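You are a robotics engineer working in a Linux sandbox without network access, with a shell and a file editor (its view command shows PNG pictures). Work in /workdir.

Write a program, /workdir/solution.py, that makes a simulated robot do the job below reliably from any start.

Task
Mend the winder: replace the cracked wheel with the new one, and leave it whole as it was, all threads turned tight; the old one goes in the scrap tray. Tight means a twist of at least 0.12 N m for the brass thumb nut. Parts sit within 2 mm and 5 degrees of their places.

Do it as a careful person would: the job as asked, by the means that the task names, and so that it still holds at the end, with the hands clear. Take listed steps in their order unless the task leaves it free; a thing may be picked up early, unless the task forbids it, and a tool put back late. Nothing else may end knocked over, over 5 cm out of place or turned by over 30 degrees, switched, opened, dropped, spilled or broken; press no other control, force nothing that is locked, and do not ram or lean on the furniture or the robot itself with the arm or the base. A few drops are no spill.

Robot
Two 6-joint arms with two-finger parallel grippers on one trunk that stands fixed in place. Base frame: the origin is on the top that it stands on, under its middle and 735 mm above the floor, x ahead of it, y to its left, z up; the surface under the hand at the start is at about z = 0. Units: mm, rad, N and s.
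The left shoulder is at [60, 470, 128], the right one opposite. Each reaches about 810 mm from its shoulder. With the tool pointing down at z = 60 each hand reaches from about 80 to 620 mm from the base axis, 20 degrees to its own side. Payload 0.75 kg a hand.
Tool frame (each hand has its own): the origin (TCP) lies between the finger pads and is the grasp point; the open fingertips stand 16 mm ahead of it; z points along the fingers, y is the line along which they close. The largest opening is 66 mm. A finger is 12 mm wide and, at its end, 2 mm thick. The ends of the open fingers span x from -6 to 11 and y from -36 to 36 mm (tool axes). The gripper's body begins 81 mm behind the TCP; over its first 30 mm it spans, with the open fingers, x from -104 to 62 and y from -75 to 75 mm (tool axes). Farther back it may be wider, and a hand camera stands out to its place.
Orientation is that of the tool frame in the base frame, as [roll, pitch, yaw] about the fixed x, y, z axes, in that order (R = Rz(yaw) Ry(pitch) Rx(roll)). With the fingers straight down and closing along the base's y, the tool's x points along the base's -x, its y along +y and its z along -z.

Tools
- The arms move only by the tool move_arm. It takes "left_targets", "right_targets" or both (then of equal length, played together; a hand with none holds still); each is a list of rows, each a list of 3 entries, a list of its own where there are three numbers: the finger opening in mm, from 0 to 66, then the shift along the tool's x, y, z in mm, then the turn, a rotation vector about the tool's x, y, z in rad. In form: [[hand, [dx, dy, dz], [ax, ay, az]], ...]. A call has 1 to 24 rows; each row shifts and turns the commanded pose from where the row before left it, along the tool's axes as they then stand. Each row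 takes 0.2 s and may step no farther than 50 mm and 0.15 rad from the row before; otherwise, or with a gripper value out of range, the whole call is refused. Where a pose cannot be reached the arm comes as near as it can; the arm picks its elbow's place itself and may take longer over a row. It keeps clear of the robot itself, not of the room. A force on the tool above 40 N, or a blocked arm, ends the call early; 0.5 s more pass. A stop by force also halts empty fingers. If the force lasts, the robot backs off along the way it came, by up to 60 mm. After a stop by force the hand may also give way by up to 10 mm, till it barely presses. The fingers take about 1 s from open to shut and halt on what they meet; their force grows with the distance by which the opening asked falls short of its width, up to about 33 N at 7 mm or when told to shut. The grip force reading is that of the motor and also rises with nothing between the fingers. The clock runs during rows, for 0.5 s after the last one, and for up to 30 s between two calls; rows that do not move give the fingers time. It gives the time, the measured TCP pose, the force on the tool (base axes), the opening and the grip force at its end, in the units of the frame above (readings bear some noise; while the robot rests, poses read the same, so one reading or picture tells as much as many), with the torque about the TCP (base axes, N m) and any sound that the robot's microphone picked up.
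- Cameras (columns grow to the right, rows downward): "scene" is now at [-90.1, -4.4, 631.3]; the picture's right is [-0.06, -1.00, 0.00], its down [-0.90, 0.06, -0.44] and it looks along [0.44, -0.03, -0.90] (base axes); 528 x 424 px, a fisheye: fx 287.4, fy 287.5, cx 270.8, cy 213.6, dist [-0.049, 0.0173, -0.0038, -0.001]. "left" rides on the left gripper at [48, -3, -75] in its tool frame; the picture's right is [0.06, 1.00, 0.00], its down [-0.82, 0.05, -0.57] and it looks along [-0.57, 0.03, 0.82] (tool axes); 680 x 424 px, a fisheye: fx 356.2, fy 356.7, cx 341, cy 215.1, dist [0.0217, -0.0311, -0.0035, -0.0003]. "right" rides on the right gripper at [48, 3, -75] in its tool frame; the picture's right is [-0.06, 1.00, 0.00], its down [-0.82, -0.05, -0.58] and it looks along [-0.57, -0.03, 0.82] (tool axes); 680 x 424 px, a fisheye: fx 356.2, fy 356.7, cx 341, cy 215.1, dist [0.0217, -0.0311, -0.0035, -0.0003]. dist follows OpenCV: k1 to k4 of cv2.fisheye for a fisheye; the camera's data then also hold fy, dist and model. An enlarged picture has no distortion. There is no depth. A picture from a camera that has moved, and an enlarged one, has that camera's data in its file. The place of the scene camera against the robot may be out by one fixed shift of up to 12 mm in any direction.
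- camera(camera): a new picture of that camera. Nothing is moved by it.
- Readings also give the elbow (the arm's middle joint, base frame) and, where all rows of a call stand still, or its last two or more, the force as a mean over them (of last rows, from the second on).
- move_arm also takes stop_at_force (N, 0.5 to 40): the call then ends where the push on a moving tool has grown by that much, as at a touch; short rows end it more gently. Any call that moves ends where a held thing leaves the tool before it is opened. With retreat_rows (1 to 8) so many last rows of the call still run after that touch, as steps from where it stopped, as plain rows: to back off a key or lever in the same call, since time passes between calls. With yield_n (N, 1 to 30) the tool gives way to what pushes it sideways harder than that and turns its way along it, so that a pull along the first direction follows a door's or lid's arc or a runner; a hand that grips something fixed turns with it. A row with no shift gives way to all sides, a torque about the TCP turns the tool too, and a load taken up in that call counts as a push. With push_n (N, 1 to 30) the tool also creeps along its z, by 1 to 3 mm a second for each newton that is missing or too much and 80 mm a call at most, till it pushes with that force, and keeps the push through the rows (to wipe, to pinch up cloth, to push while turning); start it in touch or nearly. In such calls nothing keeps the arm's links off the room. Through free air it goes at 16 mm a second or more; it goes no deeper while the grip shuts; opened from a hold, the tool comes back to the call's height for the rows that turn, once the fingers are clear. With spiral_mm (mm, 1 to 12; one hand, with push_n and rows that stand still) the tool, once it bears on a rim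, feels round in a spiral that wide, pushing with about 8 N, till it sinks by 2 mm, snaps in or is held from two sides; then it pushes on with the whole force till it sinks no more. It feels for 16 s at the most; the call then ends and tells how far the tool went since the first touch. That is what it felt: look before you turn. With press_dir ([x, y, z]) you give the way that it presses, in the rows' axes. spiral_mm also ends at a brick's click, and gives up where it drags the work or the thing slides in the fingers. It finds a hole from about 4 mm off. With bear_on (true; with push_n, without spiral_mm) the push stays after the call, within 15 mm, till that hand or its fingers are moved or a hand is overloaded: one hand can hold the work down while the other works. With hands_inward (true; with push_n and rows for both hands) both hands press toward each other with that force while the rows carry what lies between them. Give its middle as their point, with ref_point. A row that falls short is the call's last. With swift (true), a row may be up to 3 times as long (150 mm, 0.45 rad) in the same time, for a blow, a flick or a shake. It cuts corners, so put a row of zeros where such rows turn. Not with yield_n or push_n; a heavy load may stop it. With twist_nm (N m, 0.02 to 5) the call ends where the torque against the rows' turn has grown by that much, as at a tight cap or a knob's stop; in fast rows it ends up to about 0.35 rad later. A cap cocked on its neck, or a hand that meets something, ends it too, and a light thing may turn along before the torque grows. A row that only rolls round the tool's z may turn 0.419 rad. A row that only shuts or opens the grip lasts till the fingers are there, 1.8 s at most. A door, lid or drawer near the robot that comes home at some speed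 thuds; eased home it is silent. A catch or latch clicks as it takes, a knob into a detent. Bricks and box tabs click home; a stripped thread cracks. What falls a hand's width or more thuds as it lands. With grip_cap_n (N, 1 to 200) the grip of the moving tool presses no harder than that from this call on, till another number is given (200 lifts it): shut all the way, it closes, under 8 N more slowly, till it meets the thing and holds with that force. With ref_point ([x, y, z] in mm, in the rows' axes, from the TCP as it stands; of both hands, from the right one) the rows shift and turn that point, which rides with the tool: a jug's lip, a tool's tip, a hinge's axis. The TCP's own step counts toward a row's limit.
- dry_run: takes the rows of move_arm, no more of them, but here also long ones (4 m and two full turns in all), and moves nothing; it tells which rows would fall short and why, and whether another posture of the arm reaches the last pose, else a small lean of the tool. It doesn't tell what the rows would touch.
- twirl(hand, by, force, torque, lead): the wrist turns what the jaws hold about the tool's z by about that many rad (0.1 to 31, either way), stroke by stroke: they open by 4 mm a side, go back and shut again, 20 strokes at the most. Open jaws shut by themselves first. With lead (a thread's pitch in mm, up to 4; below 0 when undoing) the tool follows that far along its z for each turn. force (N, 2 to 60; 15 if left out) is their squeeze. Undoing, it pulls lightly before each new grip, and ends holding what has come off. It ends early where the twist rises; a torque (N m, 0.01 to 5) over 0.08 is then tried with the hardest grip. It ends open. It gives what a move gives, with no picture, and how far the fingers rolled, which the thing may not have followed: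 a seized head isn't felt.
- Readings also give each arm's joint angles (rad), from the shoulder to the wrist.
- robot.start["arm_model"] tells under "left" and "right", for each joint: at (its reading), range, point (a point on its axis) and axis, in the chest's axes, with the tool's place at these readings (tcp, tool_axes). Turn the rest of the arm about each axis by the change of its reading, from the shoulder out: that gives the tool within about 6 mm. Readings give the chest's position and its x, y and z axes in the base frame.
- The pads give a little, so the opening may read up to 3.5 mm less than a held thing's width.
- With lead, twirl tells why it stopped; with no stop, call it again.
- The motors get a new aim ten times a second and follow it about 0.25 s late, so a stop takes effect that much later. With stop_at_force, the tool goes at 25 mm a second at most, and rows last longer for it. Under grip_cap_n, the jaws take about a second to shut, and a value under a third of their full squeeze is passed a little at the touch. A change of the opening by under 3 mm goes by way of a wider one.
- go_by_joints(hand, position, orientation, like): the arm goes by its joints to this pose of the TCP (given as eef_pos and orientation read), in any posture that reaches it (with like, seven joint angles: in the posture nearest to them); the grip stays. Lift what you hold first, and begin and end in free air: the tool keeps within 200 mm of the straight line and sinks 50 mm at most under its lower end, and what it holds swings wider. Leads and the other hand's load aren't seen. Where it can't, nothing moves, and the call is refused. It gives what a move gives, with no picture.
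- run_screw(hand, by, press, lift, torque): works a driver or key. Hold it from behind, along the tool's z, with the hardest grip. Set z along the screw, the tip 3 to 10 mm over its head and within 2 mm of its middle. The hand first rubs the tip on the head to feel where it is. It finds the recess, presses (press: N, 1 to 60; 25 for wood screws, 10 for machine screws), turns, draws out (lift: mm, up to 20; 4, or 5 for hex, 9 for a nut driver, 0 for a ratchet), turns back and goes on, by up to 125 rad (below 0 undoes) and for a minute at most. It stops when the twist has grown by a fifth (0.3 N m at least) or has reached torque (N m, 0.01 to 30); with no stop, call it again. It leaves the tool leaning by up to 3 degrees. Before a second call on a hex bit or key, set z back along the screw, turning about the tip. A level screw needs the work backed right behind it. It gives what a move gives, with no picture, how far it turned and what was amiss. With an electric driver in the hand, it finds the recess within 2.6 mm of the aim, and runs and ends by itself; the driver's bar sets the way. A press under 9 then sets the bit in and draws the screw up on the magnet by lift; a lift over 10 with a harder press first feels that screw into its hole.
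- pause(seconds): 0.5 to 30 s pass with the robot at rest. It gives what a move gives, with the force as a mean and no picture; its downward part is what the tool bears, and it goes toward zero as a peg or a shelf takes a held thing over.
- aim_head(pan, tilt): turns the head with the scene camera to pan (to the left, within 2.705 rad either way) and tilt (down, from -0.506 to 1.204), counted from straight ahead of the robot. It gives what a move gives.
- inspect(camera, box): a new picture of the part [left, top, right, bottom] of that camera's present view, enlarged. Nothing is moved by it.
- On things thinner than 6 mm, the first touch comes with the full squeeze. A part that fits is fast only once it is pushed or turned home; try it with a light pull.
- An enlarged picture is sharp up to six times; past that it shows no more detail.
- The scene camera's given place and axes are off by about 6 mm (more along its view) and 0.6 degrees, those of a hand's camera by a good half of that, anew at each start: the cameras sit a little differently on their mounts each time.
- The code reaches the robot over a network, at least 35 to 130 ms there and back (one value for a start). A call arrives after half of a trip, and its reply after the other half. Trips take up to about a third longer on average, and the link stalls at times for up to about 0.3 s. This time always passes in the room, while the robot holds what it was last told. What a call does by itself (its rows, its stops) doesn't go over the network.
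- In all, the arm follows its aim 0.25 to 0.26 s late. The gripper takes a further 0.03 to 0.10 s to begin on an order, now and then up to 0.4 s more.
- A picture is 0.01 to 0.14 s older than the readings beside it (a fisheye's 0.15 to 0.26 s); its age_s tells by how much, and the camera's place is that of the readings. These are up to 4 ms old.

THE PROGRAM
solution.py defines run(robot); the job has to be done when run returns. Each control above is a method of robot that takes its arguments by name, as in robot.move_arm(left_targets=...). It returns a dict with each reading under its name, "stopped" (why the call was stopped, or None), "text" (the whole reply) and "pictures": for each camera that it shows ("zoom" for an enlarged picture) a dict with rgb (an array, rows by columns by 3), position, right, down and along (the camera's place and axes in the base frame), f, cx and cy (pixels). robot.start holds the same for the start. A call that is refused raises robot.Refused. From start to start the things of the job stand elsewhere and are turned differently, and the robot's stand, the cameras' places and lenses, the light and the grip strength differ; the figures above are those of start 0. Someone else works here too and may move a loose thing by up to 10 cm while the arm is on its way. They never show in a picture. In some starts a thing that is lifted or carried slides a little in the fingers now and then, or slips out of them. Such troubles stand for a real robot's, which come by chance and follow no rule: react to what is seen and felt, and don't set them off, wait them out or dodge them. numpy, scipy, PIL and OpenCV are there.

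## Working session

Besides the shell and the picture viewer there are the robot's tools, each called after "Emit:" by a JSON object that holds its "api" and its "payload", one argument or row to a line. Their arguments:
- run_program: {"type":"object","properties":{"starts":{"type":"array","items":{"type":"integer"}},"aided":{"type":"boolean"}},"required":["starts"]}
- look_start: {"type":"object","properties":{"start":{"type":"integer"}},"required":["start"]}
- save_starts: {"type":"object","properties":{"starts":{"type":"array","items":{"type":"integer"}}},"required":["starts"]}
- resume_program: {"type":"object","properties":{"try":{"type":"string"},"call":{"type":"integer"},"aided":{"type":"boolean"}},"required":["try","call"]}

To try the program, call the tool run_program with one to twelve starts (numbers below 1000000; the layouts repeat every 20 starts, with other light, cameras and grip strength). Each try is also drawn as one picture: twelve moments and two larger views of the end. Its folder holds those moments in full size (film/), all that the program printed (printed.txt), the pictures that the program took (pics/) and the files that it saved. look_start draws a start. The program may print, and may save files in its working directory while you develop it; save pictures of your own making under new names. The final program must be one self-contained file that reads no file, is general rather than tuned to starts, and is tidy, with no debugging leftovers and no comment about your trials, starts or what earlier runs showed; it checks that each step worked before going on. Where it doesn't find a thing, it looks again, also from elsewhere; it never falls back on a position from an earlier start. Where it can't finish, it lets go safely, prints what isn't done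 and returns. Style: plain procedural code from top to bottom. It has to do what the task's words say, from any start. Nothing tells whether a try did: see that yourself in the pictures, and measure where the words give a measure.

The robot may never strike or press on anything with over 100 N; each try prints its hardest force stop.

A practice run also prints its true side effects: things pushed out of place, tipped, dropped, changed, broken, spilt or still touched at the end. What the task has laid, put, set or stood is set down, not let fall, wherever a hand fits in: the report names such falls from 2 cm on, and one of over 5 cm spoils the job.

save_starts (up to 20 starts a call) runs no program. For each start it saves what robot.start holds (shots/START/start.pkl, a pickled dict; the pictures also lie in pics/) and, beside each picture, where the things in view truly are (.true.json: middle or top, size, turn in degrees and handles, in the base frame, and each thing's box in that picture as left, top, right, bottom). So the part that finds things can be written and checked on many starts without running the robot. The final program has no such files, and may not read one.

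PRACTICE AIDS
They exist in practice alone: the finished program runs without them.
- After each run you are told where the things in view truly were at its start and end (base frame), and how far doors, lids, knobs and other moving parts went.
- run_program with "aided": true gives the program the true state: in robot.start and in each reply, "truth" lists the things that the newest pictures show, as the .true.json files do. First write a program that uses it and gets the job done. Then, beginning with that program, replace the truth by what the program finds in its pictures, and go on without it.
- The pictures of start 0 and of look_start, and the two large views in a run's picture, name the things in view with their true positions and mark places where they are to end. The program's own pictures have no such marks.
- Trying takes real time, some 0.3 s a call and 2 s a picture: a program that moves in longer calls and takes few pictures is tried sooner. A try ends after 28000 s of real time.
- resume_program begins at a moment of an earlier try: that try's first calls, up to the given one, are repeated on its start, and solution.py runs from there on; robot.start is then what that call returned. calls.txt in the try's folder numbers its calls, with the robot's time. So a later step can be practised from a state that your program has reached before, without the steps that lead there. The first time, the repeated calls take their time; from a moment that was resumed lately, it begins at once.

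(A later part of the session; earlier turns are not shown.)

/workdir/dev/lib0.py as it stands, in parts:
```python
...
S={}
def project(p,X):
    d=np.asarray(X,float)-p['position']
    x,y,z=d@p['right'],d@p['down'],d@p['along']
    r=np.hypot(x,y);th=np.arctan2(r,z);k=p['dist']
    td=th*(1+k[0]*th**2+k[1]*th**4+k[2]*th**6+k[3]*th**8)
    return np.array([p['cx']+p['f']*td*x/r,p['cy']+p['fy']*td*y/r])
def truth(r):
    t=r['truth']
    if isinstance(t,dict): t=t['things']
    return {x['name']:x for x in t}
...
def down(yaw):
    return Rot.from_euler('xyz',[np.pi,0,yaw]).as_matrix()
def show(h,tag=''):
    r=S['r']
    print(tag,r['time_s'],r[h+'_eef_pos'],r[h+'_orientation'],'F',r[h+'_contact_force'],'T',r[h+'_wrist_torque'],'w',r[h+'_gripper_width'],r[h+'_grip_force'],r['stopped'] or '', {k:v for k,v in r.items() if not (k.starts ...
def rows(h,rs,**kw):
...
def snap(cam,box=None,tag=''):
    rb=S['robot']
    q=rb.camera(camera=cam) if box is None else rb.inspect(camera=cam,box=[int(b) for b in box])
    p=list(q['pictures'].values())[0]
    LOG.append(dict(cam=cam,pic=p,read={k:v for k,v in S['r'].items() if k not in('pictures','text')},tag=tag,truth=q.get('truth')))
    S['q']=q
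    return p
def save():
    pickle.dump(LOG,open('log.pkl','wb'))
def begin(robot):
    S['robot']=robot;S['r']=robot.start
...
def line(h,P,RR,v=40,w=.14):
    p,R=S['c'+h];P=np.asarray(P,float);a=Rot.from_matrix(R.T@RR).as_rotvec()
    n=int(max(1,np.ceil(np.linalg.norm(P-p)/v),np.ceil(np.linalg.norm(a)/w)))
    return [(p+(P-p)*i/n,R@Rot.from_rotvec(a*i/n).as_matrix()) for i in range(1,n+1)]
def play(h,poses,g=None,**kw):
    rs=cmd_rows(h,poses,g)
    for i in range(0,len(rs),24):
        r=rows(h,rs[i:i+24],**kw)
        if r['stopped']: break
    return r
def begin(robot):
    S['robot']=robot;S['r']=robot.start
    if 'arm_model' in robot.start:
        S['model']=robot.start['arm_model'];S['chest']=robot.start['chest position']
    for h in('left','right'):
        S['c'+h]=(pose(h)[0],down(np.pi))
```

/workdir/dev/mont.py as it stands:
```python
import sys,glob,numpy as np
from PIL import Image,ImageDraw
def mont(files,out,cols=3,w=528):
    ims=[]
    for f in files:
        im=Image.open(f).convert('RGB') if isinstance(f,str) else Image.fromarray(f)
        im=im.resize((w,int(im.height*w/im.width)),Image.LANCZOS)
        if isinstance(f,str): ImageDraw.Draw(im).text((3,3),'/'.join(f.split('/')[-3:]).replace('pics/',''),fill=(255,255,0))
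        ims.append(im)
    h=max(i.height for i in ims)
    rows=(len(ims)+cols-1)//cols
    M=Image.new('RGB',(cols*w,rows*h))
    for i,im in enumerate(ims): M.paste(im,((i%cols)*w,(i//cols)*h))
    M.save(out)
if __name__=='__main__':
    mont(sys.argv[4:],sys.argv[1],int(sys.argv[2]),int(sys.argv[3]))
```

```bash
cd /workdir; cat > dev/plot.py <<'E'
import numpy as np,cv2
COL=[(200,0,0),(0,140,0),(0,0,220),(180,120,0),(160,0,160),(0,150,150),(0,0,0)]
def panel(series,title='',w=500,h=260,lines=True):
    im=np.full((h,w,3),255,np.uint8)
    X=np.concatenate([np.asarray(s[0],float) for s in series]);Y=np.concatenate([np.asarray(s[1],float) for s in series])
    x0,x1,y0,y1=np.nanmin(X),np.nanmax(X)+1e-9,np.nanmin(Y),np.nanmax(Y)+1e-9
    f=lambda x,y:(int(45+(x-x0)/(x1-x0)*(w-55)),int(h-20-(y-y0)/(y1-y0)*(h-40)))
    for t in np.linspace(0,1,5):
        y=y0+t*(y1-y0);x=x0+t*(x1-x0)
        cv2.line(im,f(x0,y),f(x1,y),(225,225,225));cv2.putText(im,'%.3g'%y,(0,f(x0,y)[1]),0,.38,(0,0,0))
        cv2.line(im,f(x,y0),f(x,y1),(225,225,225));cv2.putText(im,'%.3g'%x,(f(x,y0)[0]-18,h-5),0,.38,(0,0,0))
    for i,(x,y) in enumerate(series):
        P=[f(a,b) for a,b in zip(x,y) if np.isfinite(a+b)]
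        for k,p in enumerate(P):
            cv2.circle(im,p,2,COL[i%7],-1)
            if k and lines: cv2.line(im,P[k-1],p,COL[i%7])
    cv2.putText(im,title,(50,13),0,.45,(0,0,0))
    return im
def grid(ps,out,cols=3):
    ps=list(ps)
    while len(ps)%cols: ps.append(np.full_like(ps[0],255))
    cv2.imwrite(out,np.vstack([np.hstack(ps[i:i+cols]) for i in range(0,len(ps),cols)])[...,::-1])
E
python - <<'E'
import sys;sys.path.insert(0,'dev')
from plot import *
import pickle
np.set_printoptions(precision=1,suppress=True,linewidth=200)
D=[pickle.load(open(f'runs/006_start{s}/id.pkl','rb'))[2] for s in(0,1)]
ps=[]
for j in range(6):
    ps.append(panel([([1e3*(o['qc'][j]-d[2]['qc'][j]) for o in d if o['tag']=='ramp'],[1e3*(o['q'][j]-d[2]['qc'][j]) for o in d if o['tag']=='ramp']) for d in D],f'joint {j}'))
for j in range(6):
    ps.append(panel([([1e3*(o['qc'][j]-p['q'][j]) for p,o in zip(d,d[1:]) if o['tag'] in('rand','pre')],[1e3*(o['q'][j]-p['q'][j]) for p,o in zip(d,d[1:]) if o['tag'] in('rand','pre')]) for d in D],f'joint {j} move vs err',lines=False))
grid(ps,'pics/a.png')
for d in D:
    print('q-qp',1e3*np.std([o['q']-o['qp'] for o in d],0),1e3*np.mean([o['q']-o['qp'] for o in d],0))
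    for o in d:
        if o['tag'][0]=='dith': print(o['tag'],1e3*(o['q']-o['qc']),o['r']['left_contact_force'])
    print(1e3*(d[-1]['q']-d[-2]['q']))
E
```

```text
q-qp [0.6 0.8 1.2 0.7 1.1 0.8] [-0.1  0.7 -1.7 -0.   1.1 -0.3]
('dith', 0.03, 1) [ -0.6  27.2 -21.1  -4.3  27.   -2.5] [1.8, -4.5, 0.2]
('dith', 0.022, 1) [ 1.7 19.  -3.9 -4.8 18.3  0.3] [-0.7, 1.4, -2.0]
('dith', 0.016, 1) [  0.2  26.5 -15.8   1.2  24.1  -3.3] [0.3, -1.3, -1.4]
('dith', 0.03, 1) [  4.1  14.6 -14.6  -3.3  23.9  -1.3] [-2.4, 5.1, -2.2]
('dith', 0.022, 1) [  0.8  28.8 -21.3  -1.9  25.8  -0.4] [2.2, -2.8, 0.8]
('dith', 0.016, 1) [ 1.4 26.4 -4.1 -0.9 12.7  2.6] [4.2, -8.7, 1.6]
('dith', 0.03, 2) [ -0.9  21.2 -23.2  -3.2  23.9  -2.8] [2.5, -4.6, 2.5]
('dith', 0.022, 2) [  1.1  21.5 -13.5  -5.   27.1  -0.5] [-0.7, 1.1, -1.7]
('dith', 0.016, 2) [  1.3  20.5 -11.8  -2.6  12.   -3.9] [2.5, -6.3, 1.5]
('dith', 0.03, 2) [ -6.4  24.3 -15.9  -5.2  20.7  -7.1] [1.2, -1.7, -0.8]
('dith', 0.022, 2) [ 1.8 19.8 -7.6 -6.3 19.   0.8] [0.5, -1.1, -0.9]
('dith', 0.016, 2) [  0.6  26.4 -24.   -1.7  23.2  -2.3] [2.9, -5.0, -0.1]
[-2. -3. -1.  0.  0.  0.]
q-qp [0.6 0.9 1.4 0.8 1.2 0.9] [ 0.1 -0.6  0.1 -0.1  0.5  0.2]
('dith', 0.03, 1) [  1.8  15.1 -12.5  -3.2  23.6  -4.2] [0.1, -1.5, 0.2]
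('dith', 0.022, 1) [  0.1  18.  -11.3  -1.7  18.9  -6.4] [3.2, -6.4, 1.7]
('dith', 0.016, 1) [  3.6  25.4 -15.2  -0.7  24.7  -1. ] [3.3, -5.6, 0.9]
('dith', 0.03, 1) [ 1.5  8.5 -4.  -3.1 19.5 -4. ] [-0.9, 2.4, -1.4]
('dith', 0.022, 1) [ 1.1 18.8 -7.7 -1.8 18.4 -6.1] [3.4, -6.1, 1.2]
('dith', 0.016, 1) [  4.8  21.3 -12.5  -0.7  24.3   0.9] [3.2, -6.9, 1.1]
('dith', 0.03, 2) [ 1.5  3.1  9.3 -5.  13.4  1.5] [-0.4, 0.0, -0.6]
('dith', 0.022, 2) [ 2.5  8.4  0.1 -3.9 19.7 -4.2] [-0.7, 4.5, -2.5]
('dith', 0.016, 2) [  2.7  16.4 -13.3  -0.5  25.6   0.4] [-1.1, 0.3, -0.7]
('dith', 0.03, 2) [-1.  11.2 -5.3 -3.1 24.3 -0.8] [-0.6, 2.9, -1.1]
('dith', 0.022, 2) [ 0.2 16.7 -6.  -1.2 16.6 -5.9] [1.5, -2.0, -0.2]
('dith', 0.016, 2) [ 2.9  9.4 -3.4 -3.6 17.8 -6. ] [0.9, -1.1, 0.3]
[-2. -2. -2.  5.  2. -2.]
```

View /workdir/pics/a.png

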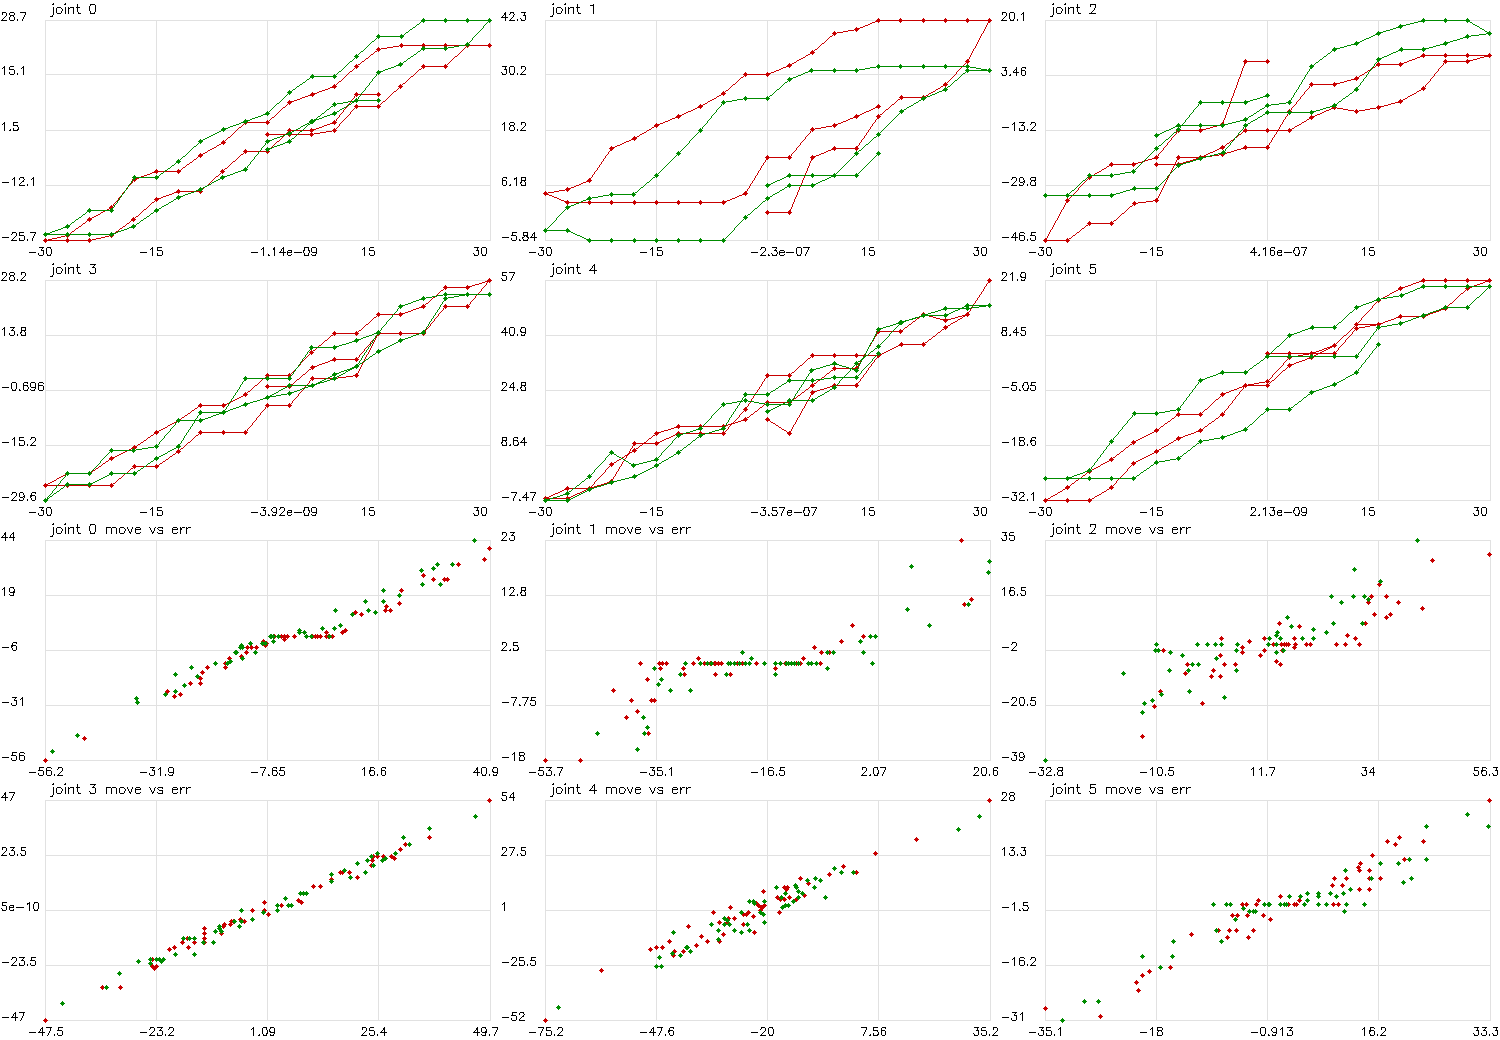

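```bash
cd /workdir; cat >> dev/lib0.py <<'E'
def zoom(cam,X,half,tag=''):
    p=S['full'+cam]
    u=project(p,X);H,W=p['rgb'].shape[:2]
    hx,hy=half,half*H/W
    u=np.clip(u,[hx,hy],[W-hx,H-hy])
    return snap(cam,[u[0]-hx,u[1]-hy,u[0]+hx,u[1]+hy],tag)
def full(cam,tag=''):
    S['full'+cam]=snap(cam,None,tag);return S['full'+cam]
def lean(yaw,a):
    return down(yaw)@Rot.from_rotvec([0,a,0]).as_matrix()
E
cat > dev/e3.py <<'E'
def run(robot):
    begin(robot)
    T=truth(robot.start)
    nut=np.array(T['brass thumb nut']['centre']);yaw=np.radians(T['bench winder']['yaw'])
    new=np.array(T['new wheel']['centre'])
    play('right',line('right',[250,-280,240],down(np.pi)))
    for h,s in(('left',1),('right',-1)):
        y0=yaw+np.pi if s>0 else yaw+2*np.pi
        play(h,line(h,[nut[0],nut[1],200],down(np.pi)));full(h)
        for dy,z,d in((0,200,0),(0,150,0),(0,125,0),(.7,135,0),(-.7,135,0),(0,140,50),(0,140,-40)):
            play(h,line(h,[nut[0],nut[1]+s*d,z],down(y0+dy))+[(np.array([nut[0],nut[1]+s*d,z]),down(y0+dy))]);show(h);full(h)
            if z<=135: zoom(h,nut,130)
        for xy,yw in(((0,s*190),s*np.pi/2),):
            play(h,line(h,[nut[0]+xy[0],nut[1]+xy[1],140],lean(yw,-.5)))
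            play(h,line(h,[nut[0]+xy[0],nut[1]+xy[1]*.75,75],lean(yw,-.5)));play(h,[S['c'+h]]);show(h);full(h);zoom(h,nut,150);zoom(h,nut,70)
        play(h,line(h,[nut[0],nut[1]+s*150,160],down(s*np.pi/2)))
        if s>0:
            for i in range(8): play(h,[S['c'+h]]);show(h,'still')
            play(h,line(h,[new[0],new[1],140],down(s*np.pi/2)));full(h)
            play(h,line(h,[new[0],new[1],65],down(s*np.pi/2)));play(h,[S['c'+h]]);full(h);zoom(h,new,130)
            play(h,line(h,[new[0],new[1],140],down(s*np.pi/2)))
        play(h,line(h,[250,s*300,200],down(np.pi)))
    S['r']=robot.aim_head(pan=0,tilt=1.1)
    full('scene');zoom('scene',nut,44);zoom('scene',[260,0,6],130)
    save()
E
cat dev/lib0.py dev/e3.py > solution.py
```

```text
(no output)
```

Emit:
{"api": "run_program", "payload": {
  "starts": [5,19],
  "aided": true
}}

```text
start 5: the program ran to its end; ended at 66 s after 74 calls; force stops 0; side effects: none; picture: runs/007_start5/film.png
truly, at the start (base frame, mm): bench winder middle [280.0, -15.0, 51.0], turned -75.0 degrees; new wheel middle [317.0, 186.0, 13.0], turned 75.0 degrees; brass thumb nut middle [271.0, -12.0, 81.0], turned -75.0 degrees; cracked wheel middle [271.0, -12.0, 66.0], turned -75.0 degrees; scrap top [295.0, -182.0, 10.0], turned -92.0 degrees; scrap tray middle [295.0, -182.0, 18.0], turned -92.0 degrees; winder project board middle [297.0, -7.0, 3.0], turned -92.0 degrees; winder leaflet middle [584.0, 9.0, 133.0], turned -87.0 degrees
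truly, at the end (base frame, mm): bench winder middle [280.0, -15.0, 51.0], turned -75.0 degrees; new wheel middle [317.0, 186.0, 13.0], turned 75.0 degrees; brass thumb nut middle [271.0, -12.0, 81.0], turned -75.0 degrees; cracked wheel middle [271.0, -12.0, 66.0], turned -75.0 degrees; scrap top [295.0, -182.0, 10.0], turned -92.0 degrees; scrap tray middle [295.0, -182.0, 18.0], turned -92.0 degrees; winder project board middle [297.0, -7.0, 3.0], turned -92.0 degrees
06] w 66.0 0.0  
 7.1 [272.1, -9.1, 140.0] [-3.138, -0.04, 1.836] F [6.4, -10.8, 1.8] T [0.04, 0.03, 0.07] w 66.0 0.1  
 8.3 [271.3, -7.4, 115.6] [-3.138, -0.04, 1.836] F [4.3, -10.2, 1.2] T [0.07, 0.02, 0.06] w 66.0 0.0  
 10.5 [270.8, -7.8, 123.2] [3.121, -0.035, 2.525] F [3.6, -4.0, -1.1] T [0.08, 0.03, -0.09] w 66.0 0.0  
 13.6 [270.4, -7.9, 125.5] [-3.112, -0.024, 1.138] F [0.5, -2.3, -0.4] T [0.08, -0.03, 0.1] w 66.0 0.0  
 15.7 [266.7, 37.8, 132.0] [-3.135, -0.037, 1.811] F [3.3, -8.5, 0.5] T [0.05, 0.07, -0.05] w 66.0 0.0  
 17.4 [270.9, -48.1, 138.3] [-3.14, -0.022, 1.826] F [-3.1, 11.3, -3.0] T [-0.05, -0.08, -0.07] w 66.0 0.1  
 21.7 [269.7, 137.6, 77.6] [-3.127, 0.487, 1.578] F [-2.2, 2.6, 0.6] T [0.06, 0.04, -0.02] w 66.0 0.2  
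still 24.5 [270.5, 142.8, 162.1] [-3.133, -0.012, 1.564] F [-1.6, 4.3, -1.0] T [-0.1, 0.01, -0.08] w 66.0 0.1  
still 25.3 [270.6, 142.7, 162.2] [-3.133, -0.012, 1.564] F [-2.6, 5.2, -1.9] T [-0.13, 0.01, -0.05] w 66.0 0.1  
still 26.1 [270.6, 142.5, 162.3] [-3.133, -0.012, 1.564] F [-2.0, 5.0, -1.9] T [-0.07, -0.06, -0.07] w 66.0 0.1  
still 27.0 [270.6, 142.4, 162.3] [-3.133, -0.012, 1.562] F [-2.6, 4.9, -1.1] T [-0.09, 0.03, -0.09] w 66.0 0.1  
still 27.8 [270.6, 142.3, 162.4] [-3.133, -0.012, 1.562] F [-1.8, 3.8, -1.9] T [-0.09, 0.0, -0.08] w 66.0 0.0  
still 28.7 [270.8, 142.0, 162.2] [-3.133, -0.012, 1.562] F [-2.5, 3.0, -1.4] T [-0.08, -0.02, -0.06] w 66.0 0.1  
still 29.5 [270.8, 141.9, 162.3] [-3.133, -0.012, 1.562] F [-2.1, 3.6, -1.9] T [-0.1, 0.01, -0.03] w 66.0 0.1  
still 30.3 [270.8, 141.9, 162.3] [-3.133, -0.012, 1.562] F [-2.3, 3.4, -0.5] T [-0.07, -0.01, -0.05] w 66.0 0.1  
 43.6 [272.4, -12.4, 197.8] [3.124, -0.017, -1.321] F [-1.5, -3.7, 0.4] T [-0.07, 0.02, -0.07] w 66.0 0.1  
 45.0 [272.6, -11.7, 139.2] [3.115, -0.03, -1.319] F [5.7, 9.9, 0.7] T [-0.04, 0.11, -0.06] w 66.0 0.2  
 46.1 [272.0, -12.8, 115.3] [3.118, -0.028, -1.32] F [3.7, 8.5, 0.7] T [-0.09, 0.09, -0.09] w 66.0 0.0  
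 48.5 [271.0, -15.5, 121.6] [3.093, -0.009, -0.623] F [1.0, -1.2, -3.8] T [0.0, 0.04, -0.1] w 66.0 0.1  
 51.9 [271.6, -14.7, 124.1] [-3.139, -0.044, -2.009] F [1.7, 0.8, -1.5] T [0.04, 0.0, 0.07] w 66.0 0.1  
 54.0 [268.7, -62.0, 132.5] [3.117, -0.03, -1.307] F [3.6, 7.6, 0.6] T [-0.02, 0.07, -0.05] w 66.0 0.0  
 55.6 [271.9, 25.2, 137.4] [3.126, -0.023, -1.304] F [-4.3, -11.3, -2.8] T [0.07, 0.02, 0.08] w 66.0 0.1  
 59.6 [270.8, -156.7, 78.2] [3.131, 0.49, -1.585] F [-0.9, 0.3, 0.8] T [-0.08, 0.05, -0.01] w 66.0 0.0

start 19: the program ran to its end; ended at 65 s after 74 calls; force stops 0; side effects: none; picture: runs/007_start19/film.png
truly, at the start (base frame, mm): bench winder middle [236.0, -10.0, 51.0], turned -86.0 degrees; new wheel middle [198.0, 214.0, 12.0], turned 170.0 degrees; brass thumb nut middle [228.0, -6.0, 81.0], turned -86.0 degrees; cracked wheel middle [228.0, -6.0, 66.0], turned -86.0 degrees; scrap top [229.0, -212.0, 10.0], turned -93.0 degrees; winder leaflet middle [520.0, 46.0, 133.0], turned -90.0 degrees; scrap tray middle [229.0, -212.0, 18.0], turned -93.0 degrees; winder project board middle [234.0, -37.0, 3.0], turned -93.0 degrees
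truly, at the end (base frame, mm): bench winder middle [236.0, -10.0, 51.0], turned -86.0 degrees; new wheel middle [267.0, 275.0, 7.0], turned 168.0 degrees; brass thumb nut middle [228.0, -6.0, 81.0], turned -86.0 degrees; cracked wheel middle [228.0, -6.0, 66.0], turned -86.0 degrees; scrap top [229.0, -212.0, 10.0], turned -93.0 degrees; scrap tray middle [229.0, -212.0, 18.0], turned -93.0 degrees; winder project board middle [234.0, -37.0, 3.0], turned -93.0 degrees; winder leaflet middle [520.0, 46.0, 133.0], turned -90.0 degrees
 0.2  
 7.5 [228.8, -4.4, 140.9] [-3.129, -0.035, 1.648] F [4.1, -9.7, 1.9] T [0.04, -0.03, 0.04] w 66.1 0.1  
 8.7 [228.4, -2.7, 118.3] [-3.131, -0.031, 1.642] F [1.4, -6.7, 0.9] T [-0.04, 0.01, 0.09] w 66.1 0.0  
 10.7 [228.6, -1.1, 125.9] [3.122, -0.038, 2.335] F [-0.6, 3.4, -2.1] T [-0.07, 0.05, -0.06] w 66.1 0.0  
 13.8 [227.8, -2.2, 126.6] [-3.108, -0.021, 0.946] F [-0.1, 1.5, -2.3] T [-0.06, -0.01, 0.09] w 66.1 0.1  
 15.9 [224.8, 43.0, 134.5] [-3.13, -0.031, 1.625] F [2.4, -7.0, 0.1] T [-0.08, 0.04, -0.07] w 66.1 0.1  
 17.5 [226.7, -43.5, 136.6] [-3.133, -0.028, 1.632] F [-3.4, 11.3, -2.9] T [-0.01, 0.02, -0.08] w 66.1 0.1  
 21.5 [229.4, 139.8, 83.7] [-3.137, 0.487, 1.572] F [0.6, -0.1, 3.2] T [0.04, 0.07, -0.05] w 66.1 0.2  
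still 24.2 [226.1, 149.7, 160.9] [-3.131, -0.019, 1.562] F [-2.4, 4.3, -1.8] T [-0.06, 0.03, -0.09] w 66.1 0.1  
still 25.0 [226.0, 150.1, 161.1] [-3.131, -0.019, 1.562] F [-1.7, 4.8, -1.6] T [-0.04, 0.0, -0.07] w 66.1 0.0  
still 25.8 [226.0, 149.9, 161.2] [-3.131, -0.019, 1.562] F [-1.5, 4.7, -1.5] T [-0.07, 0.01, -0.07] w 66.1 0.1  
still 26.6 [226.0, 149.8, 161.3] [-3.133, -0.019, 1.562] F [-2.5, 4.9, -0.9] T [-0.1, 0.01, -0.08] w 66.1 0.1  
still 27.5 [226.1, 149.7, 161.4] [-3.133, -0.017, 1.562] F [-0.6, 4.5, -1.5] T [-0.05, 0.04, -0.08] w 66.1 0.1  
still 28.3 [226.1, 149.6, 161.5] [-3.133, -0.017, 1.562] F [-1.4, 3.4, -1.5] T [-0.06, 0.02, -0.05] w 66.1 0.1  
still 29.1 [226.4, 149.2, 161.6] [-3.133, -0.017, 1.562] F [-1.2, 3.6, -2.0] T [-0.06, 0.04, -0.07] w 66.1 0.1  
still 30.1 [226.4, 149.0, 161.7] [-3.133, -0.017, 1.562] F [-0.7, 3.5, -1.1] T [-0.06, 0.02, -0.07] w 66.1 0.1  
 42.8 [229.2, -9.1, 198.4] [3.135, -0.023, -1.506] F [-1.1, -4.9, -1.7] T [-0.05, 0.06, -0.05] w 66.1 0.0  
 44.2 [227.7, -8.1, 144.9] [3.133, -0.028, -1.503] F [2.1, 5.6, 1.5] T [-0.01, 0.02, -0.05] w 66.1 0.1  
 45.3 [227.4, -8.8, 123.8] [3.135, -0.021, -1.501] F [2.3, 4.0, 0.7] T [-0.05, 0.03, -0.02] w 66.1 0.1  
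 47.6 [226.7, -10.2, 126.6] [3.114, -0.016, -0.805] F [1.2, 4.4, -0.6] T [-0.05, 0.05, -0.07] w 66.1 0.2  
 50.9 [226.6, -10.4, 127.4] [-3.129, -0.032, -2.192] F [0.7, 2.7, -1.1] T [-0.07, -0.02, 0.08] w 66.1 0.1  
 53.0 [224.4, -56.9, 134.3] [3.128, -0.03, -1.494] F [3.0, 7.2, 0.6] T [-0.03, 0.06, -0.09] w 66.1 0.0  
 54.6 [227.0, 29.2, 138.9] [3.133, -0.022, -1.494] F [-1.9, -10.2, -1.8] T [0.08, 0.03, 0.02] w 66.1 0.1  
 58.7 [228.2, -152.0, 80.8] [3.129, 0.491, -1.576] F [-0.3, -0.9, 2.3] T [-0.09, 0.09, -0.02] w 66.1 0.1
```

```bash
cd /workdir; python dev/mont.py pics/a.png 3 600 $(ls runs/007_start5/pics/*zoom.png | sed -n '1p;2p;4p;5p;6p;7p;10p;11p;12p')
```

```text
(no output)
```

View /workdir/pics/a.png

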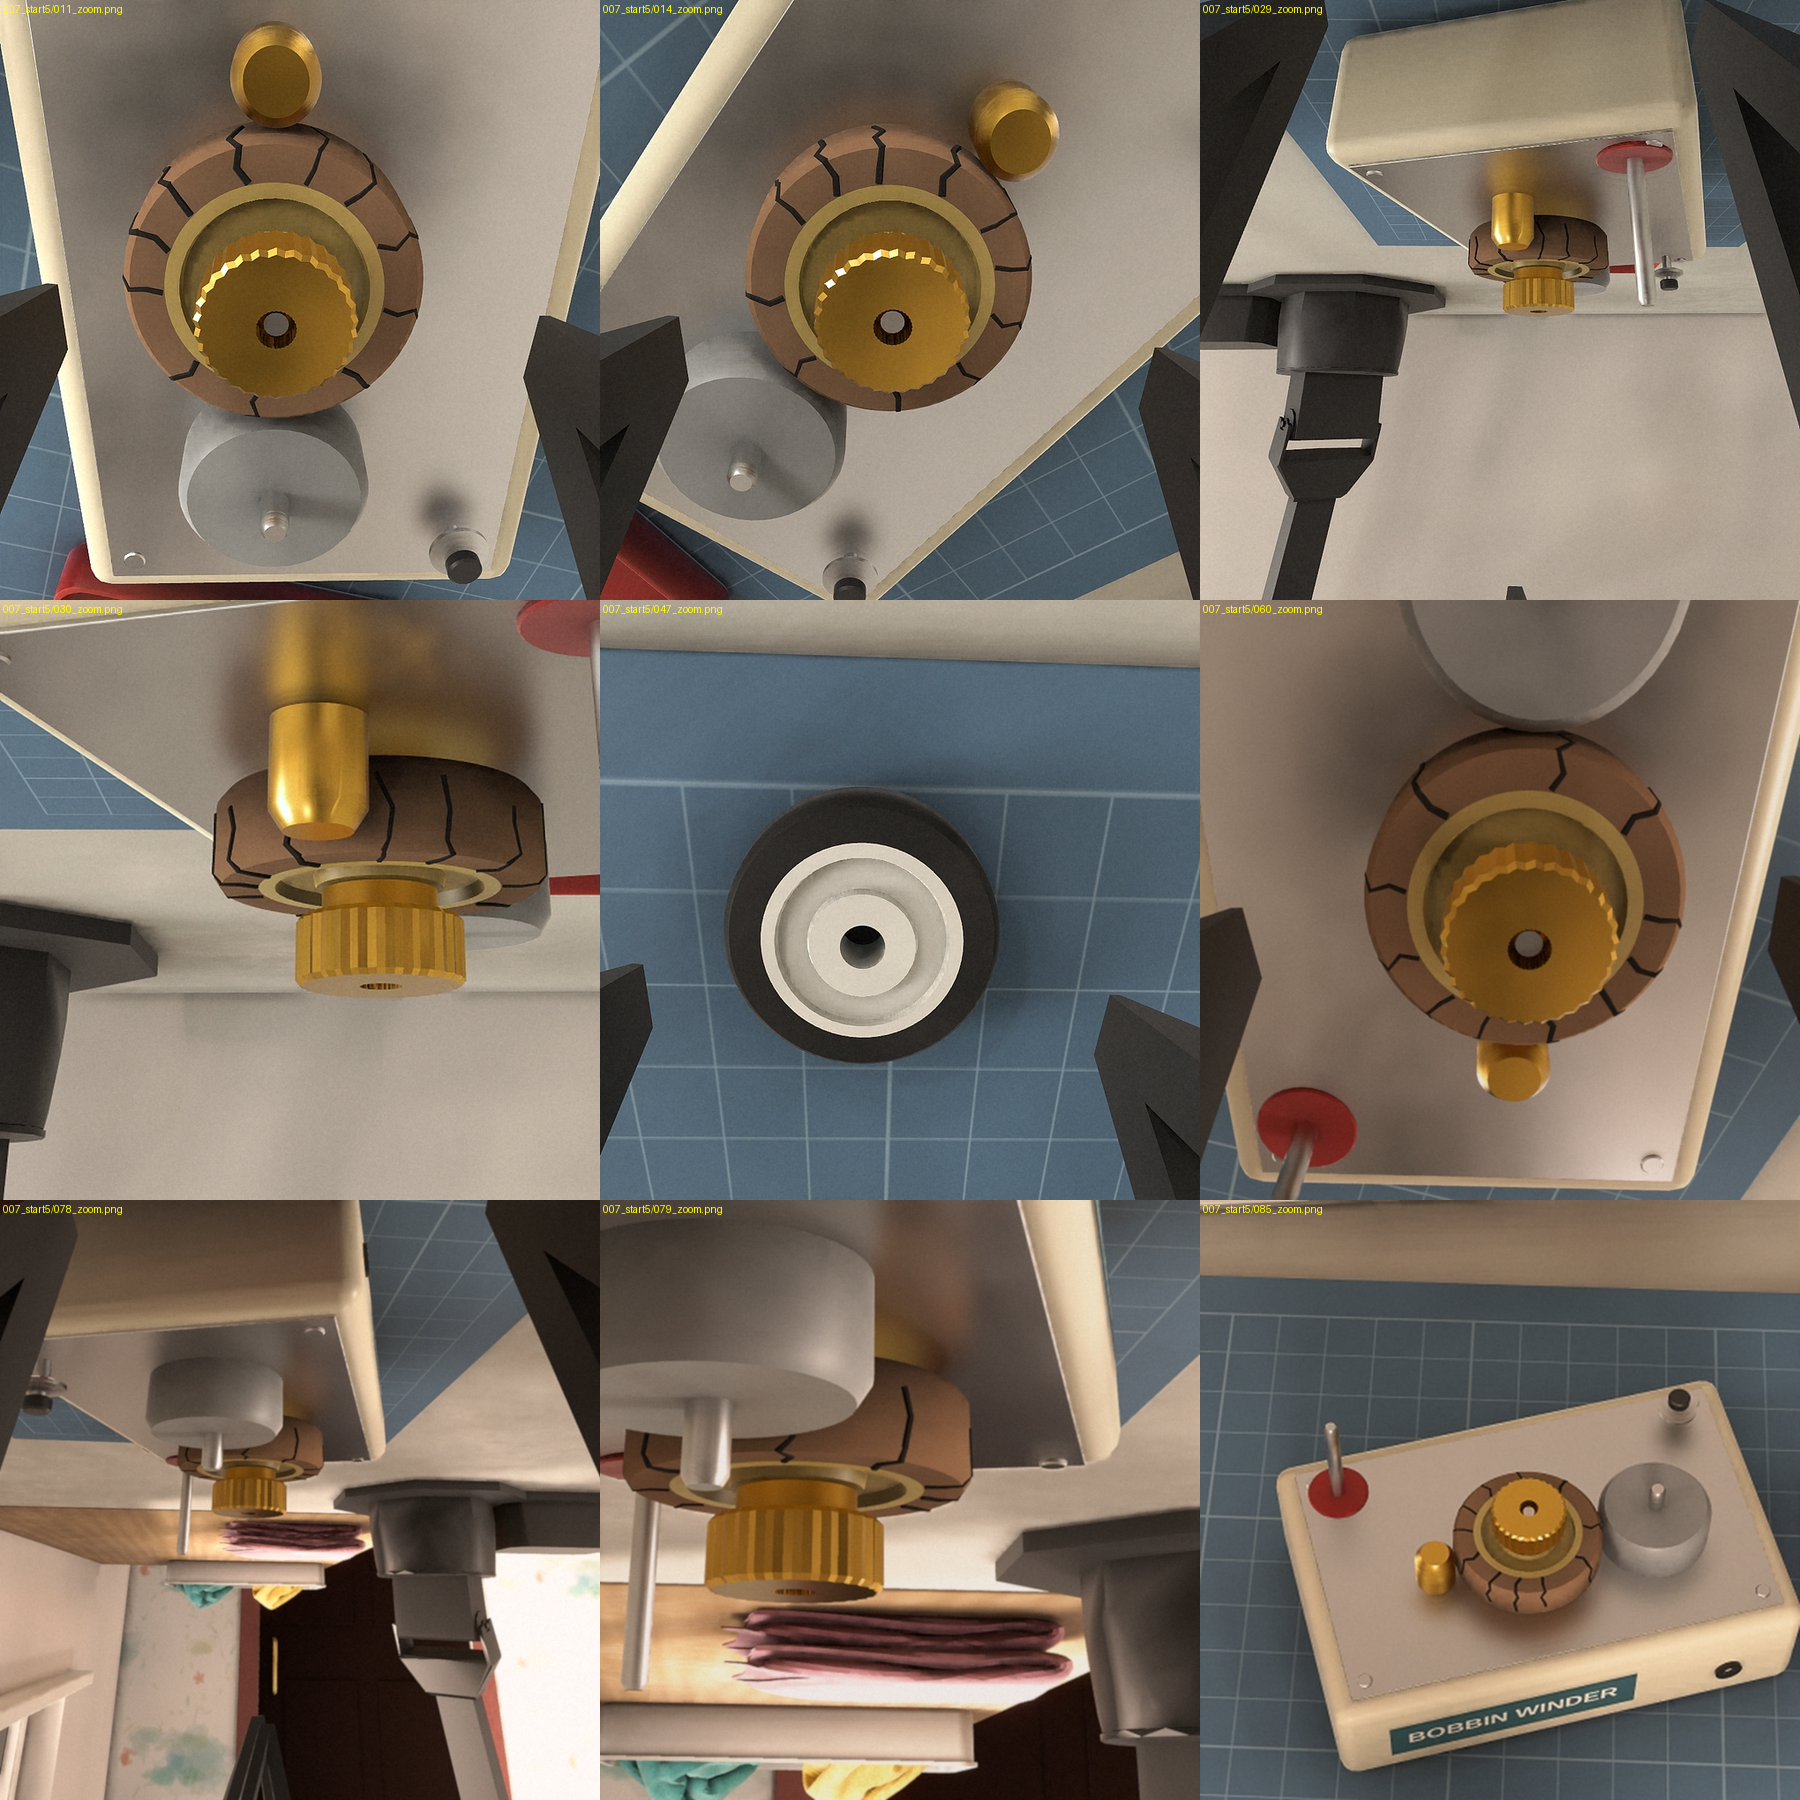

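```bash
cd /workdir; cat > dev/v0.py <<'E'
import numpy as np, cv2, pickle
from scipy.spatial.transform import Rotation as Rot
from scipy.ndimage import map_coordinates, gaussian_filter1d
from scipy.optimize import least_squares
np.set_printoptions(precision=2,suppress=True,linewidth=200)

def turn(v): return cv2.Rodrigues(np.asarray(v,float))[0]
def turn_of(R): return Rot.from_matrix(R).as_rotvec()
def frame(p,R=np.eye(3)):
    T=np.eye(4);T[:3,:3]=R;T[:3,3]=p;return T
inv=np.linalg.inv
def apply(T,X): return np.asarray(X,float)@T[:3,:3].T+T[:3,3]
def camera_frame(pic):
    return frame(pic['position'],Rot.from_matrix(np.array([pic['right'],pic['down'],pic['along']]).T).as_matrix())
def to_pixels(pic,X):
    X=np.asarray(X,float)
    r=np.maximum(np.hypot(X[...,0],X[...,1]),1e-9)
    if 'dist' in pic:
        t=np.arctan2(r,X[...,2]);k=pic['dist'];t2=np.minimum(t,1.35)**2
        s=t*(1+t2*(k[0]+t2*(k[1]+t2*(k[2]+t2*k[3]))))/r
    else: s=1/np.maximum(X[...,2],1e-3)
    return np.stack([pic['cx']+pic['f']*s*X[...,0],pic['cy']+pic.get('fy',pic['f'])*s*X[...,1]],-1)-PIX
PIX=0.0
def to_rays(pic,uv):
    uv=np.asarray(uv,float)+PIX
    x=(uv[...,0]-pic['cx'])/pic['f'];y=(uv[...,1]-pic['cy'])/pic.get('fy',pic['f'])
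    r=np.maximum(np.hypot(x,y),1e-9)
    if 'dist' in pic:
        k=pic['dist'];t=r.copy()
        for _ in range(8):
            t2=np.minimum(t,1.35)**2;t=r/(1+t2*(k[0]+t2*(k[1]+t2*(k[2]+t2*k[3]))))
    else: t=np.arctan(r)
    return np.stack([x/r*np.sin(t),y/r*np.sin(t),np.cos(t)],-1)
def on_plane(pic,cam,uv,z):
    d=to_rays(pic,uv)@cam[:3,:3].T
    return cam[:3,3]+d*((z-cam[2,3])/d[...,2:3])
def sample(img,uv):
    return cv2.remap(img,uv[...,0].astype(np.float32),uv[...,1].astype(np.float32),cv2.INTER_LINEAR,borderMode=cv2.BORDER_REPLICATE)
def ring(r,z,x=0,y=0,n=48):
    a=np.arange(n)*2*np.pi/n
    return np.c_[x+r*np.cos(a),y+r*np.sin(a),np.full(n,z)]
def top_view(pic,cam,z,x0,x1,y0,y1,res):
    gx,gy=np.meshgrid(np.arange(x0,x1,res),np.arange(y1,y0,-res))
    return sample(pic['rgb'],to_pixels(pic,apply(inv(cam),np.dstack([gx,gy,np.full(gx.shape,z)]))))
E
python - <<'E'
import sys;sys.path.insert(0,'dev')
from v0 import *
from mont import mont
L=pickle.load(open('runs/007_start5/log.pkl','rb'))
for i,l in enumerate(L): print(i,l['cam'],l['pic']['rgb'].shape,l['pic']['f'],l['pic']['age_s'],end=' | ')
W=frame([271,-12,0],turn([0,0,np.radians(-75)]))
ims=[]
for i in (1,2,len(L)-2,20):
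    p=L[i]['pic'];im=top_view(p,inv(W)@camera_frame(p),56,-110,110,-80,90,.3).copy()
    for x in range(-100,101,20): cv2.line(im,(int((x+110)/.3),0),(int((x+110)/.3),999),(0,255,0) if x else (255,0,0))
    for y in range(-80,81,20): cv2.line(im,(0,int((90-y)/.3)),(999,int((90-y)/.3)),(0,255,0) if y else (255,0,0))
    ims.append(im)
mont(ims,'pics/a.png',2,734)
E
```

```text
0 left (424, 680, 3) 356.2 0.233 | 1 left (424, 680, 3) 356.2 0.231 | 2 left (424, 680, 3) 356.2 0.212 | 3 left (424, 680, 3) 356.2 0.222 | 4 left (680, 680, 3) 846.0 0.212 | 5 left (424, 680, 3) 356.2 0.213 | 6 left (680, 680, 3) 835.8 0.22 | 7 left (424, 680, 3) 356.2 0.225 | 8 left (680, 680, 3) 835.8 0.205 | 9 left (424, 680, 3) 356.2 0.229 | 10 left (424, 680, 3) 356.2 0.22 | 11 left (424, 680, 3) 356.2 0.232 | 12 left (680, 680, 3) 674.3 0.215 | 13 left (680, 680, 3) 1610.6 0.219 | 14 left (424, 680, 3) 356.2 0.223 | 15 left (424, 680, 3) 356.2 0.22 | 16 left (680, 680, 3) 819.6 0.227 | 17 right (424, 680, 3) 356.2 0.164 | 18 right (424, 680, 3) 356.2 0.176 | 19 right (424, 680, 3) 356.2 0.156 | 20 right (424, 680, 3) 356.2 0.17 | 21 right (680, 680, 3) 839.9 0.177 | 22 right (424, 680, 3) 356.2 0.165 | 23 right (680, 680, 3) 834.9 0.171 | 24 right (424, 680, 3) 356.2 0.163 | 25 right (680, 680, 3) 834.9 0.16 | 26 right (424, 680, 3) 356.2 0.157 | 27 right (424, 680, 3) 356.2 0.171 | 28 right (424, 680, 3) 356.2 0.18 | 29 right (680, 680, 3) 675.5 0.153 | 30 right (680, 680, 3) 1612.3 0.18 | 31 scene (424, 528, 3) 287.4 0.225 | 32 scene (528, 528, 3) 1672.9 0.208 | 33 scene (528, 528, 3) 499.8 0.225 | 
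```

View /workdir/pics/a.png

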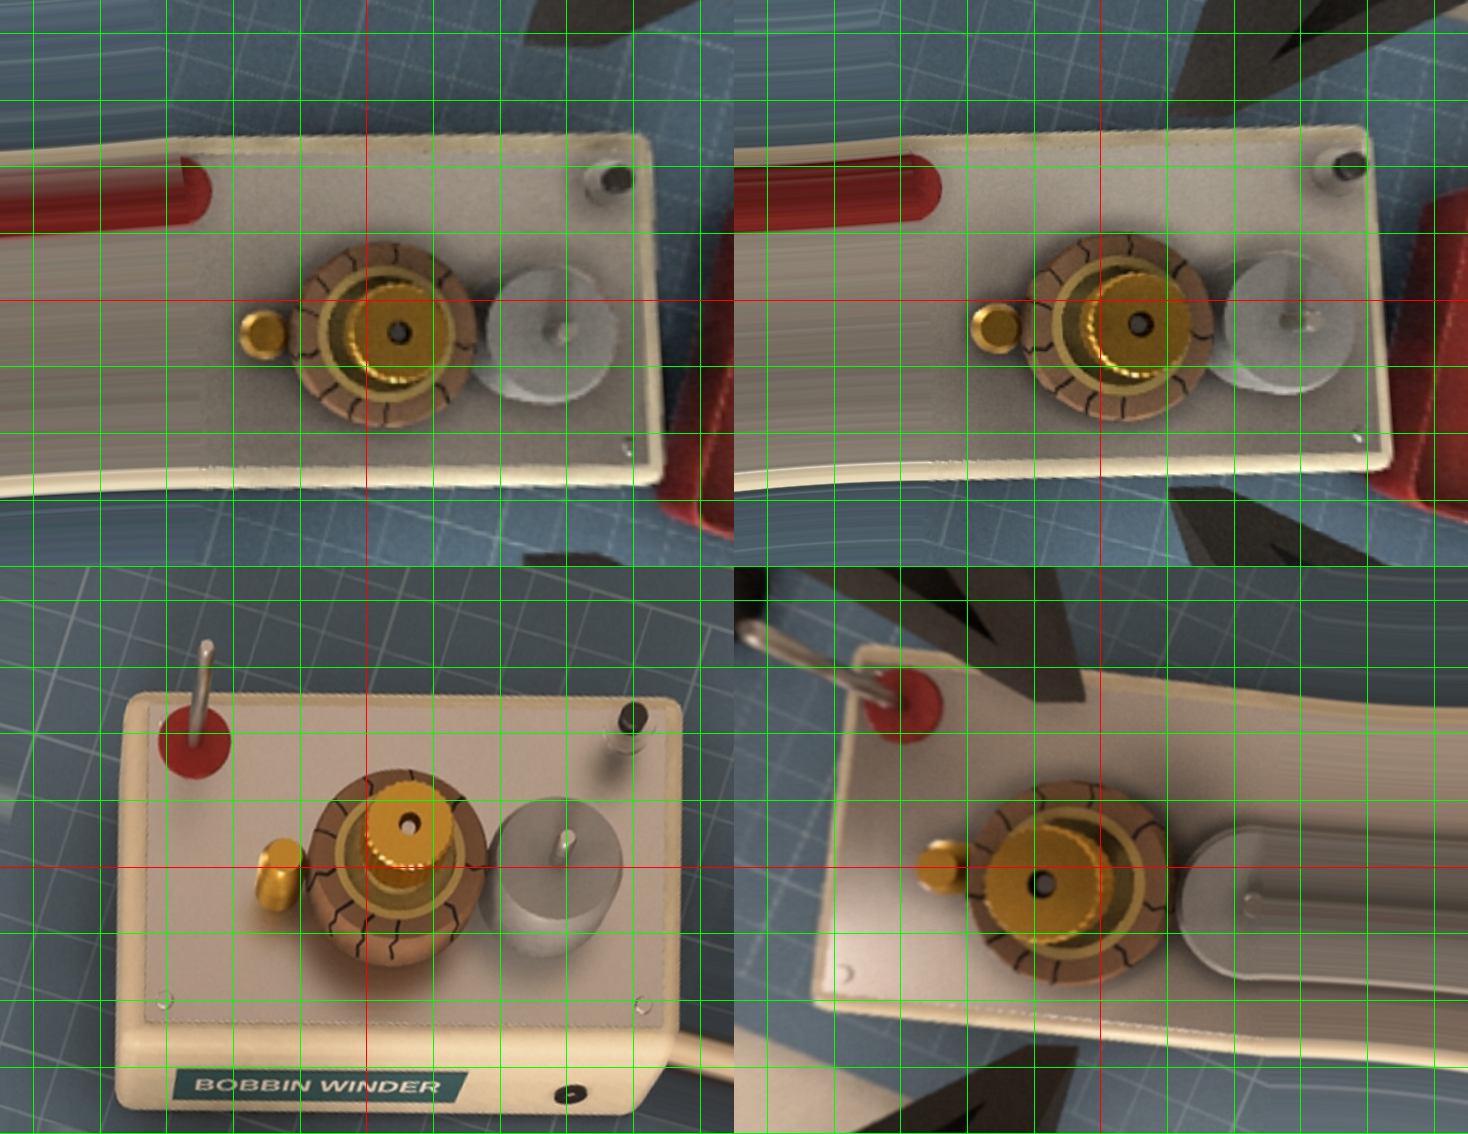

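```bash
cd /workdir; python - <<'E'
import sys;sys.path.insert(0,'dev')
from v0 import *
from mont import mont
ims=[]
def hist(rgb,t):
    f=np.log(cv2.GaussianBlur(rgb.astype(np.float32),(0,0),1)+3)
    ok=f.mean(2)>np.log(25)
    a=(f[...,0]-f[...,1])[ok];b=(f[...,1]-f[...,2])[ok]
    H=np.histogram2d(b,a,bins=250,range=[[-.6,1.9],[-.8,1.7]])[0]
    im=cv2.applyColorMap(np.uint8(np.clip(np.log1p(H)*45,0,255)),cv2.COLORMAP_JET)[::-1,:,::-1].copy()
    for v in(-.5,0,.5,1,1.5):
        c=(255,255,255) if v==0 else (90,90,90)
        cv2.line(im,(int((v+.8)*100),0),(int((v+.8)*100),250),c);cv2.line(im,(0,250-int((v+.6)*100)),(250,250-int((v+.6)*100)),c)
    cv2.putText(im,t,(3,12),0,.4,(255,255,255))
    return im
for s in(5,19):
    L=pickle.load(open(f'runs/007_start{s}/log.pkl','rb'))
    for i in(0,3,15,17,20,33): ims.append(hist(L[i]['pic']['rgb'],f'{s} {i}'))
mont(ims,'pics/a.png',6,250)
for s in range(20):
    P=pickle.load(open(f'shots/{s}/start.pkl','rb'))['pictures'];o=[]
    for c in('scene','left','right'):
        f=np.log(cv2.GaussianBlur(P[c]['rgb'].astype(np.float32),(0,0),1)+3)
        br=f[...,2]-f[...,0];l=f.mean(2)
        w=l>np.percentile(l,60)
        m=(br>np.median(br[w])+.4)&(l>3.3)
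        g=lambda m:'%5.2f %5.2f %3d'%(np.median((f[...,0]-f[...,1])[m]),np.median((f[...,1]-f[...,2])[m]),np.exp(np.median(l[m]))) if m.sum()>50 else ' '*15
        o.append(g(w)+' / '+g(m))
    print('%2d'%s,' | '.join(o))
E
```

```text
 0  0.05  0.13 130 / -0.22 -0.09  68 |  0.08  0.14 186 / -0.16 -0.06  82 |  0.05  0.10 157 / -0.20 -0.11  88
 1  0.03  0.08 148 / -0.22 -0.14  91 |  0.06  0.09 187 / -0.19 -0.12 105 |  0.11  0.13 190 / -0.13 -0.09 107
 2  0.15  0.19 137 / -0.10 -0.03  70 |  0.05  0.15 184 / -0.20 -0.06  99 |  0.16  0.20 159 / -0.08 -0.01  90
 3  0.08  0.09 159 / -0.18 -0.12  73 |  0.07  0.10 175 / -0.18 -0.10  76 |  0.05  0.08 175 / -0.20 -0.12  80
 4  0.06  0.08 135 / -0.20 -0.14  73 |  0.06  0.09 148 / -0.20 -0.13  82 |  0.08  0.09 137 / -0.16 -0.13  80
 5  0.14  0.14 146 / -0.11 -0.06  64 |  0.05  0.10 173 / -0.19 -0.11  91 |  0.13  0.14 150 / -0.11 -0.07  77
 6  0.06  0.09 136 / -0.20 -0.12  89 |  0.07  0.11 175 / -0.18 -0.11  95 |  0.09  0.13 163 / -0.16 -0.09  94
 7  0.06  0.07 179 / -0.19 -0.12  83 |  0.02  0.06 184 / -0.23 -0.16  88 |  0.05  0.08 164 / -0.20 -0.14  84
 8  0.07  0.10 125 / -0.18 -0.12  73 |  0.06  0.11 161 / -0.19 -0.11  86 |  0.06  0.09 187 / -0.18 -0.13 114
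 9  0.06  0.09 177 / -0.20 -0.13  99 |  0.03  0.09 203 / -0.22 -0.12 103 |  0.06  0.09 209 / -0.19 -0.13 115
10 -0.02 -0.02 151 / -0.30 -0.23  62 |  0.03  0.07 158 / -0.22 -0.15  81 |  0.10  0.09 158 / -0.14 -0.13  79
11  0.06  0.09 136 / -0.19 -0.12  74 |  0.08  0.10 166 / -0.17 -0.12  94 |  0.04  0.07 146 / -0.19 -0.15  92
12  0.08  0.12 163 / -0.18 -0.09  86 |  0.06  0.13 220 / -0.19 -0.08 100 |  0.05  0.13 206 / -0.19 -0.08 109
13  0.12  0.16 126 / -0.14 -0.07  65 |  0.10  0.12 145 / -0.14 -0.09  73 |  0.14  0.13 161 / -0.09 -0.08  74
14  0.06  0.10 142 / -0.22 -0.12  69 |  0.06  0.13 171 / -0.21 -0.10  95 |  0.04  0.10 147 / -0.23 -0.12  83
15  0.10  0.08 155 / -0.15 -0.12  76 |  0.11  0.12 206 / -0.14 -0.11  89 |  0.08  0.09 157 / -0.15 -0.11  85
16  0.07  0.09 150 / -0.20 -0.14  79 |  0.08  0.11 183 / -0.17 -0.11 105 |  0.08  0.09 177 / -0.17 -0.13  98
17  0.08  0.10 173 / -0.17 -0.10  83 |  0.10  0.12 192 / -0.15 -0.09 109 |  0.06  0.11 190 / -0.18 -0.10 106
18  0.05  0.04 159 / -0.21 -0.17  77 |  0.03  0.03 193 / -0.22 -0.19 104 |  0.01  0.02 242 / -0.23 -0.18 117
19  0.05  0.12 139 / -0.20 -0.10  82 |  0.05  0.07 173 / -0.21 -0.15  92 |  0.07  0.10 150 / -0.17 -0.12  95
```

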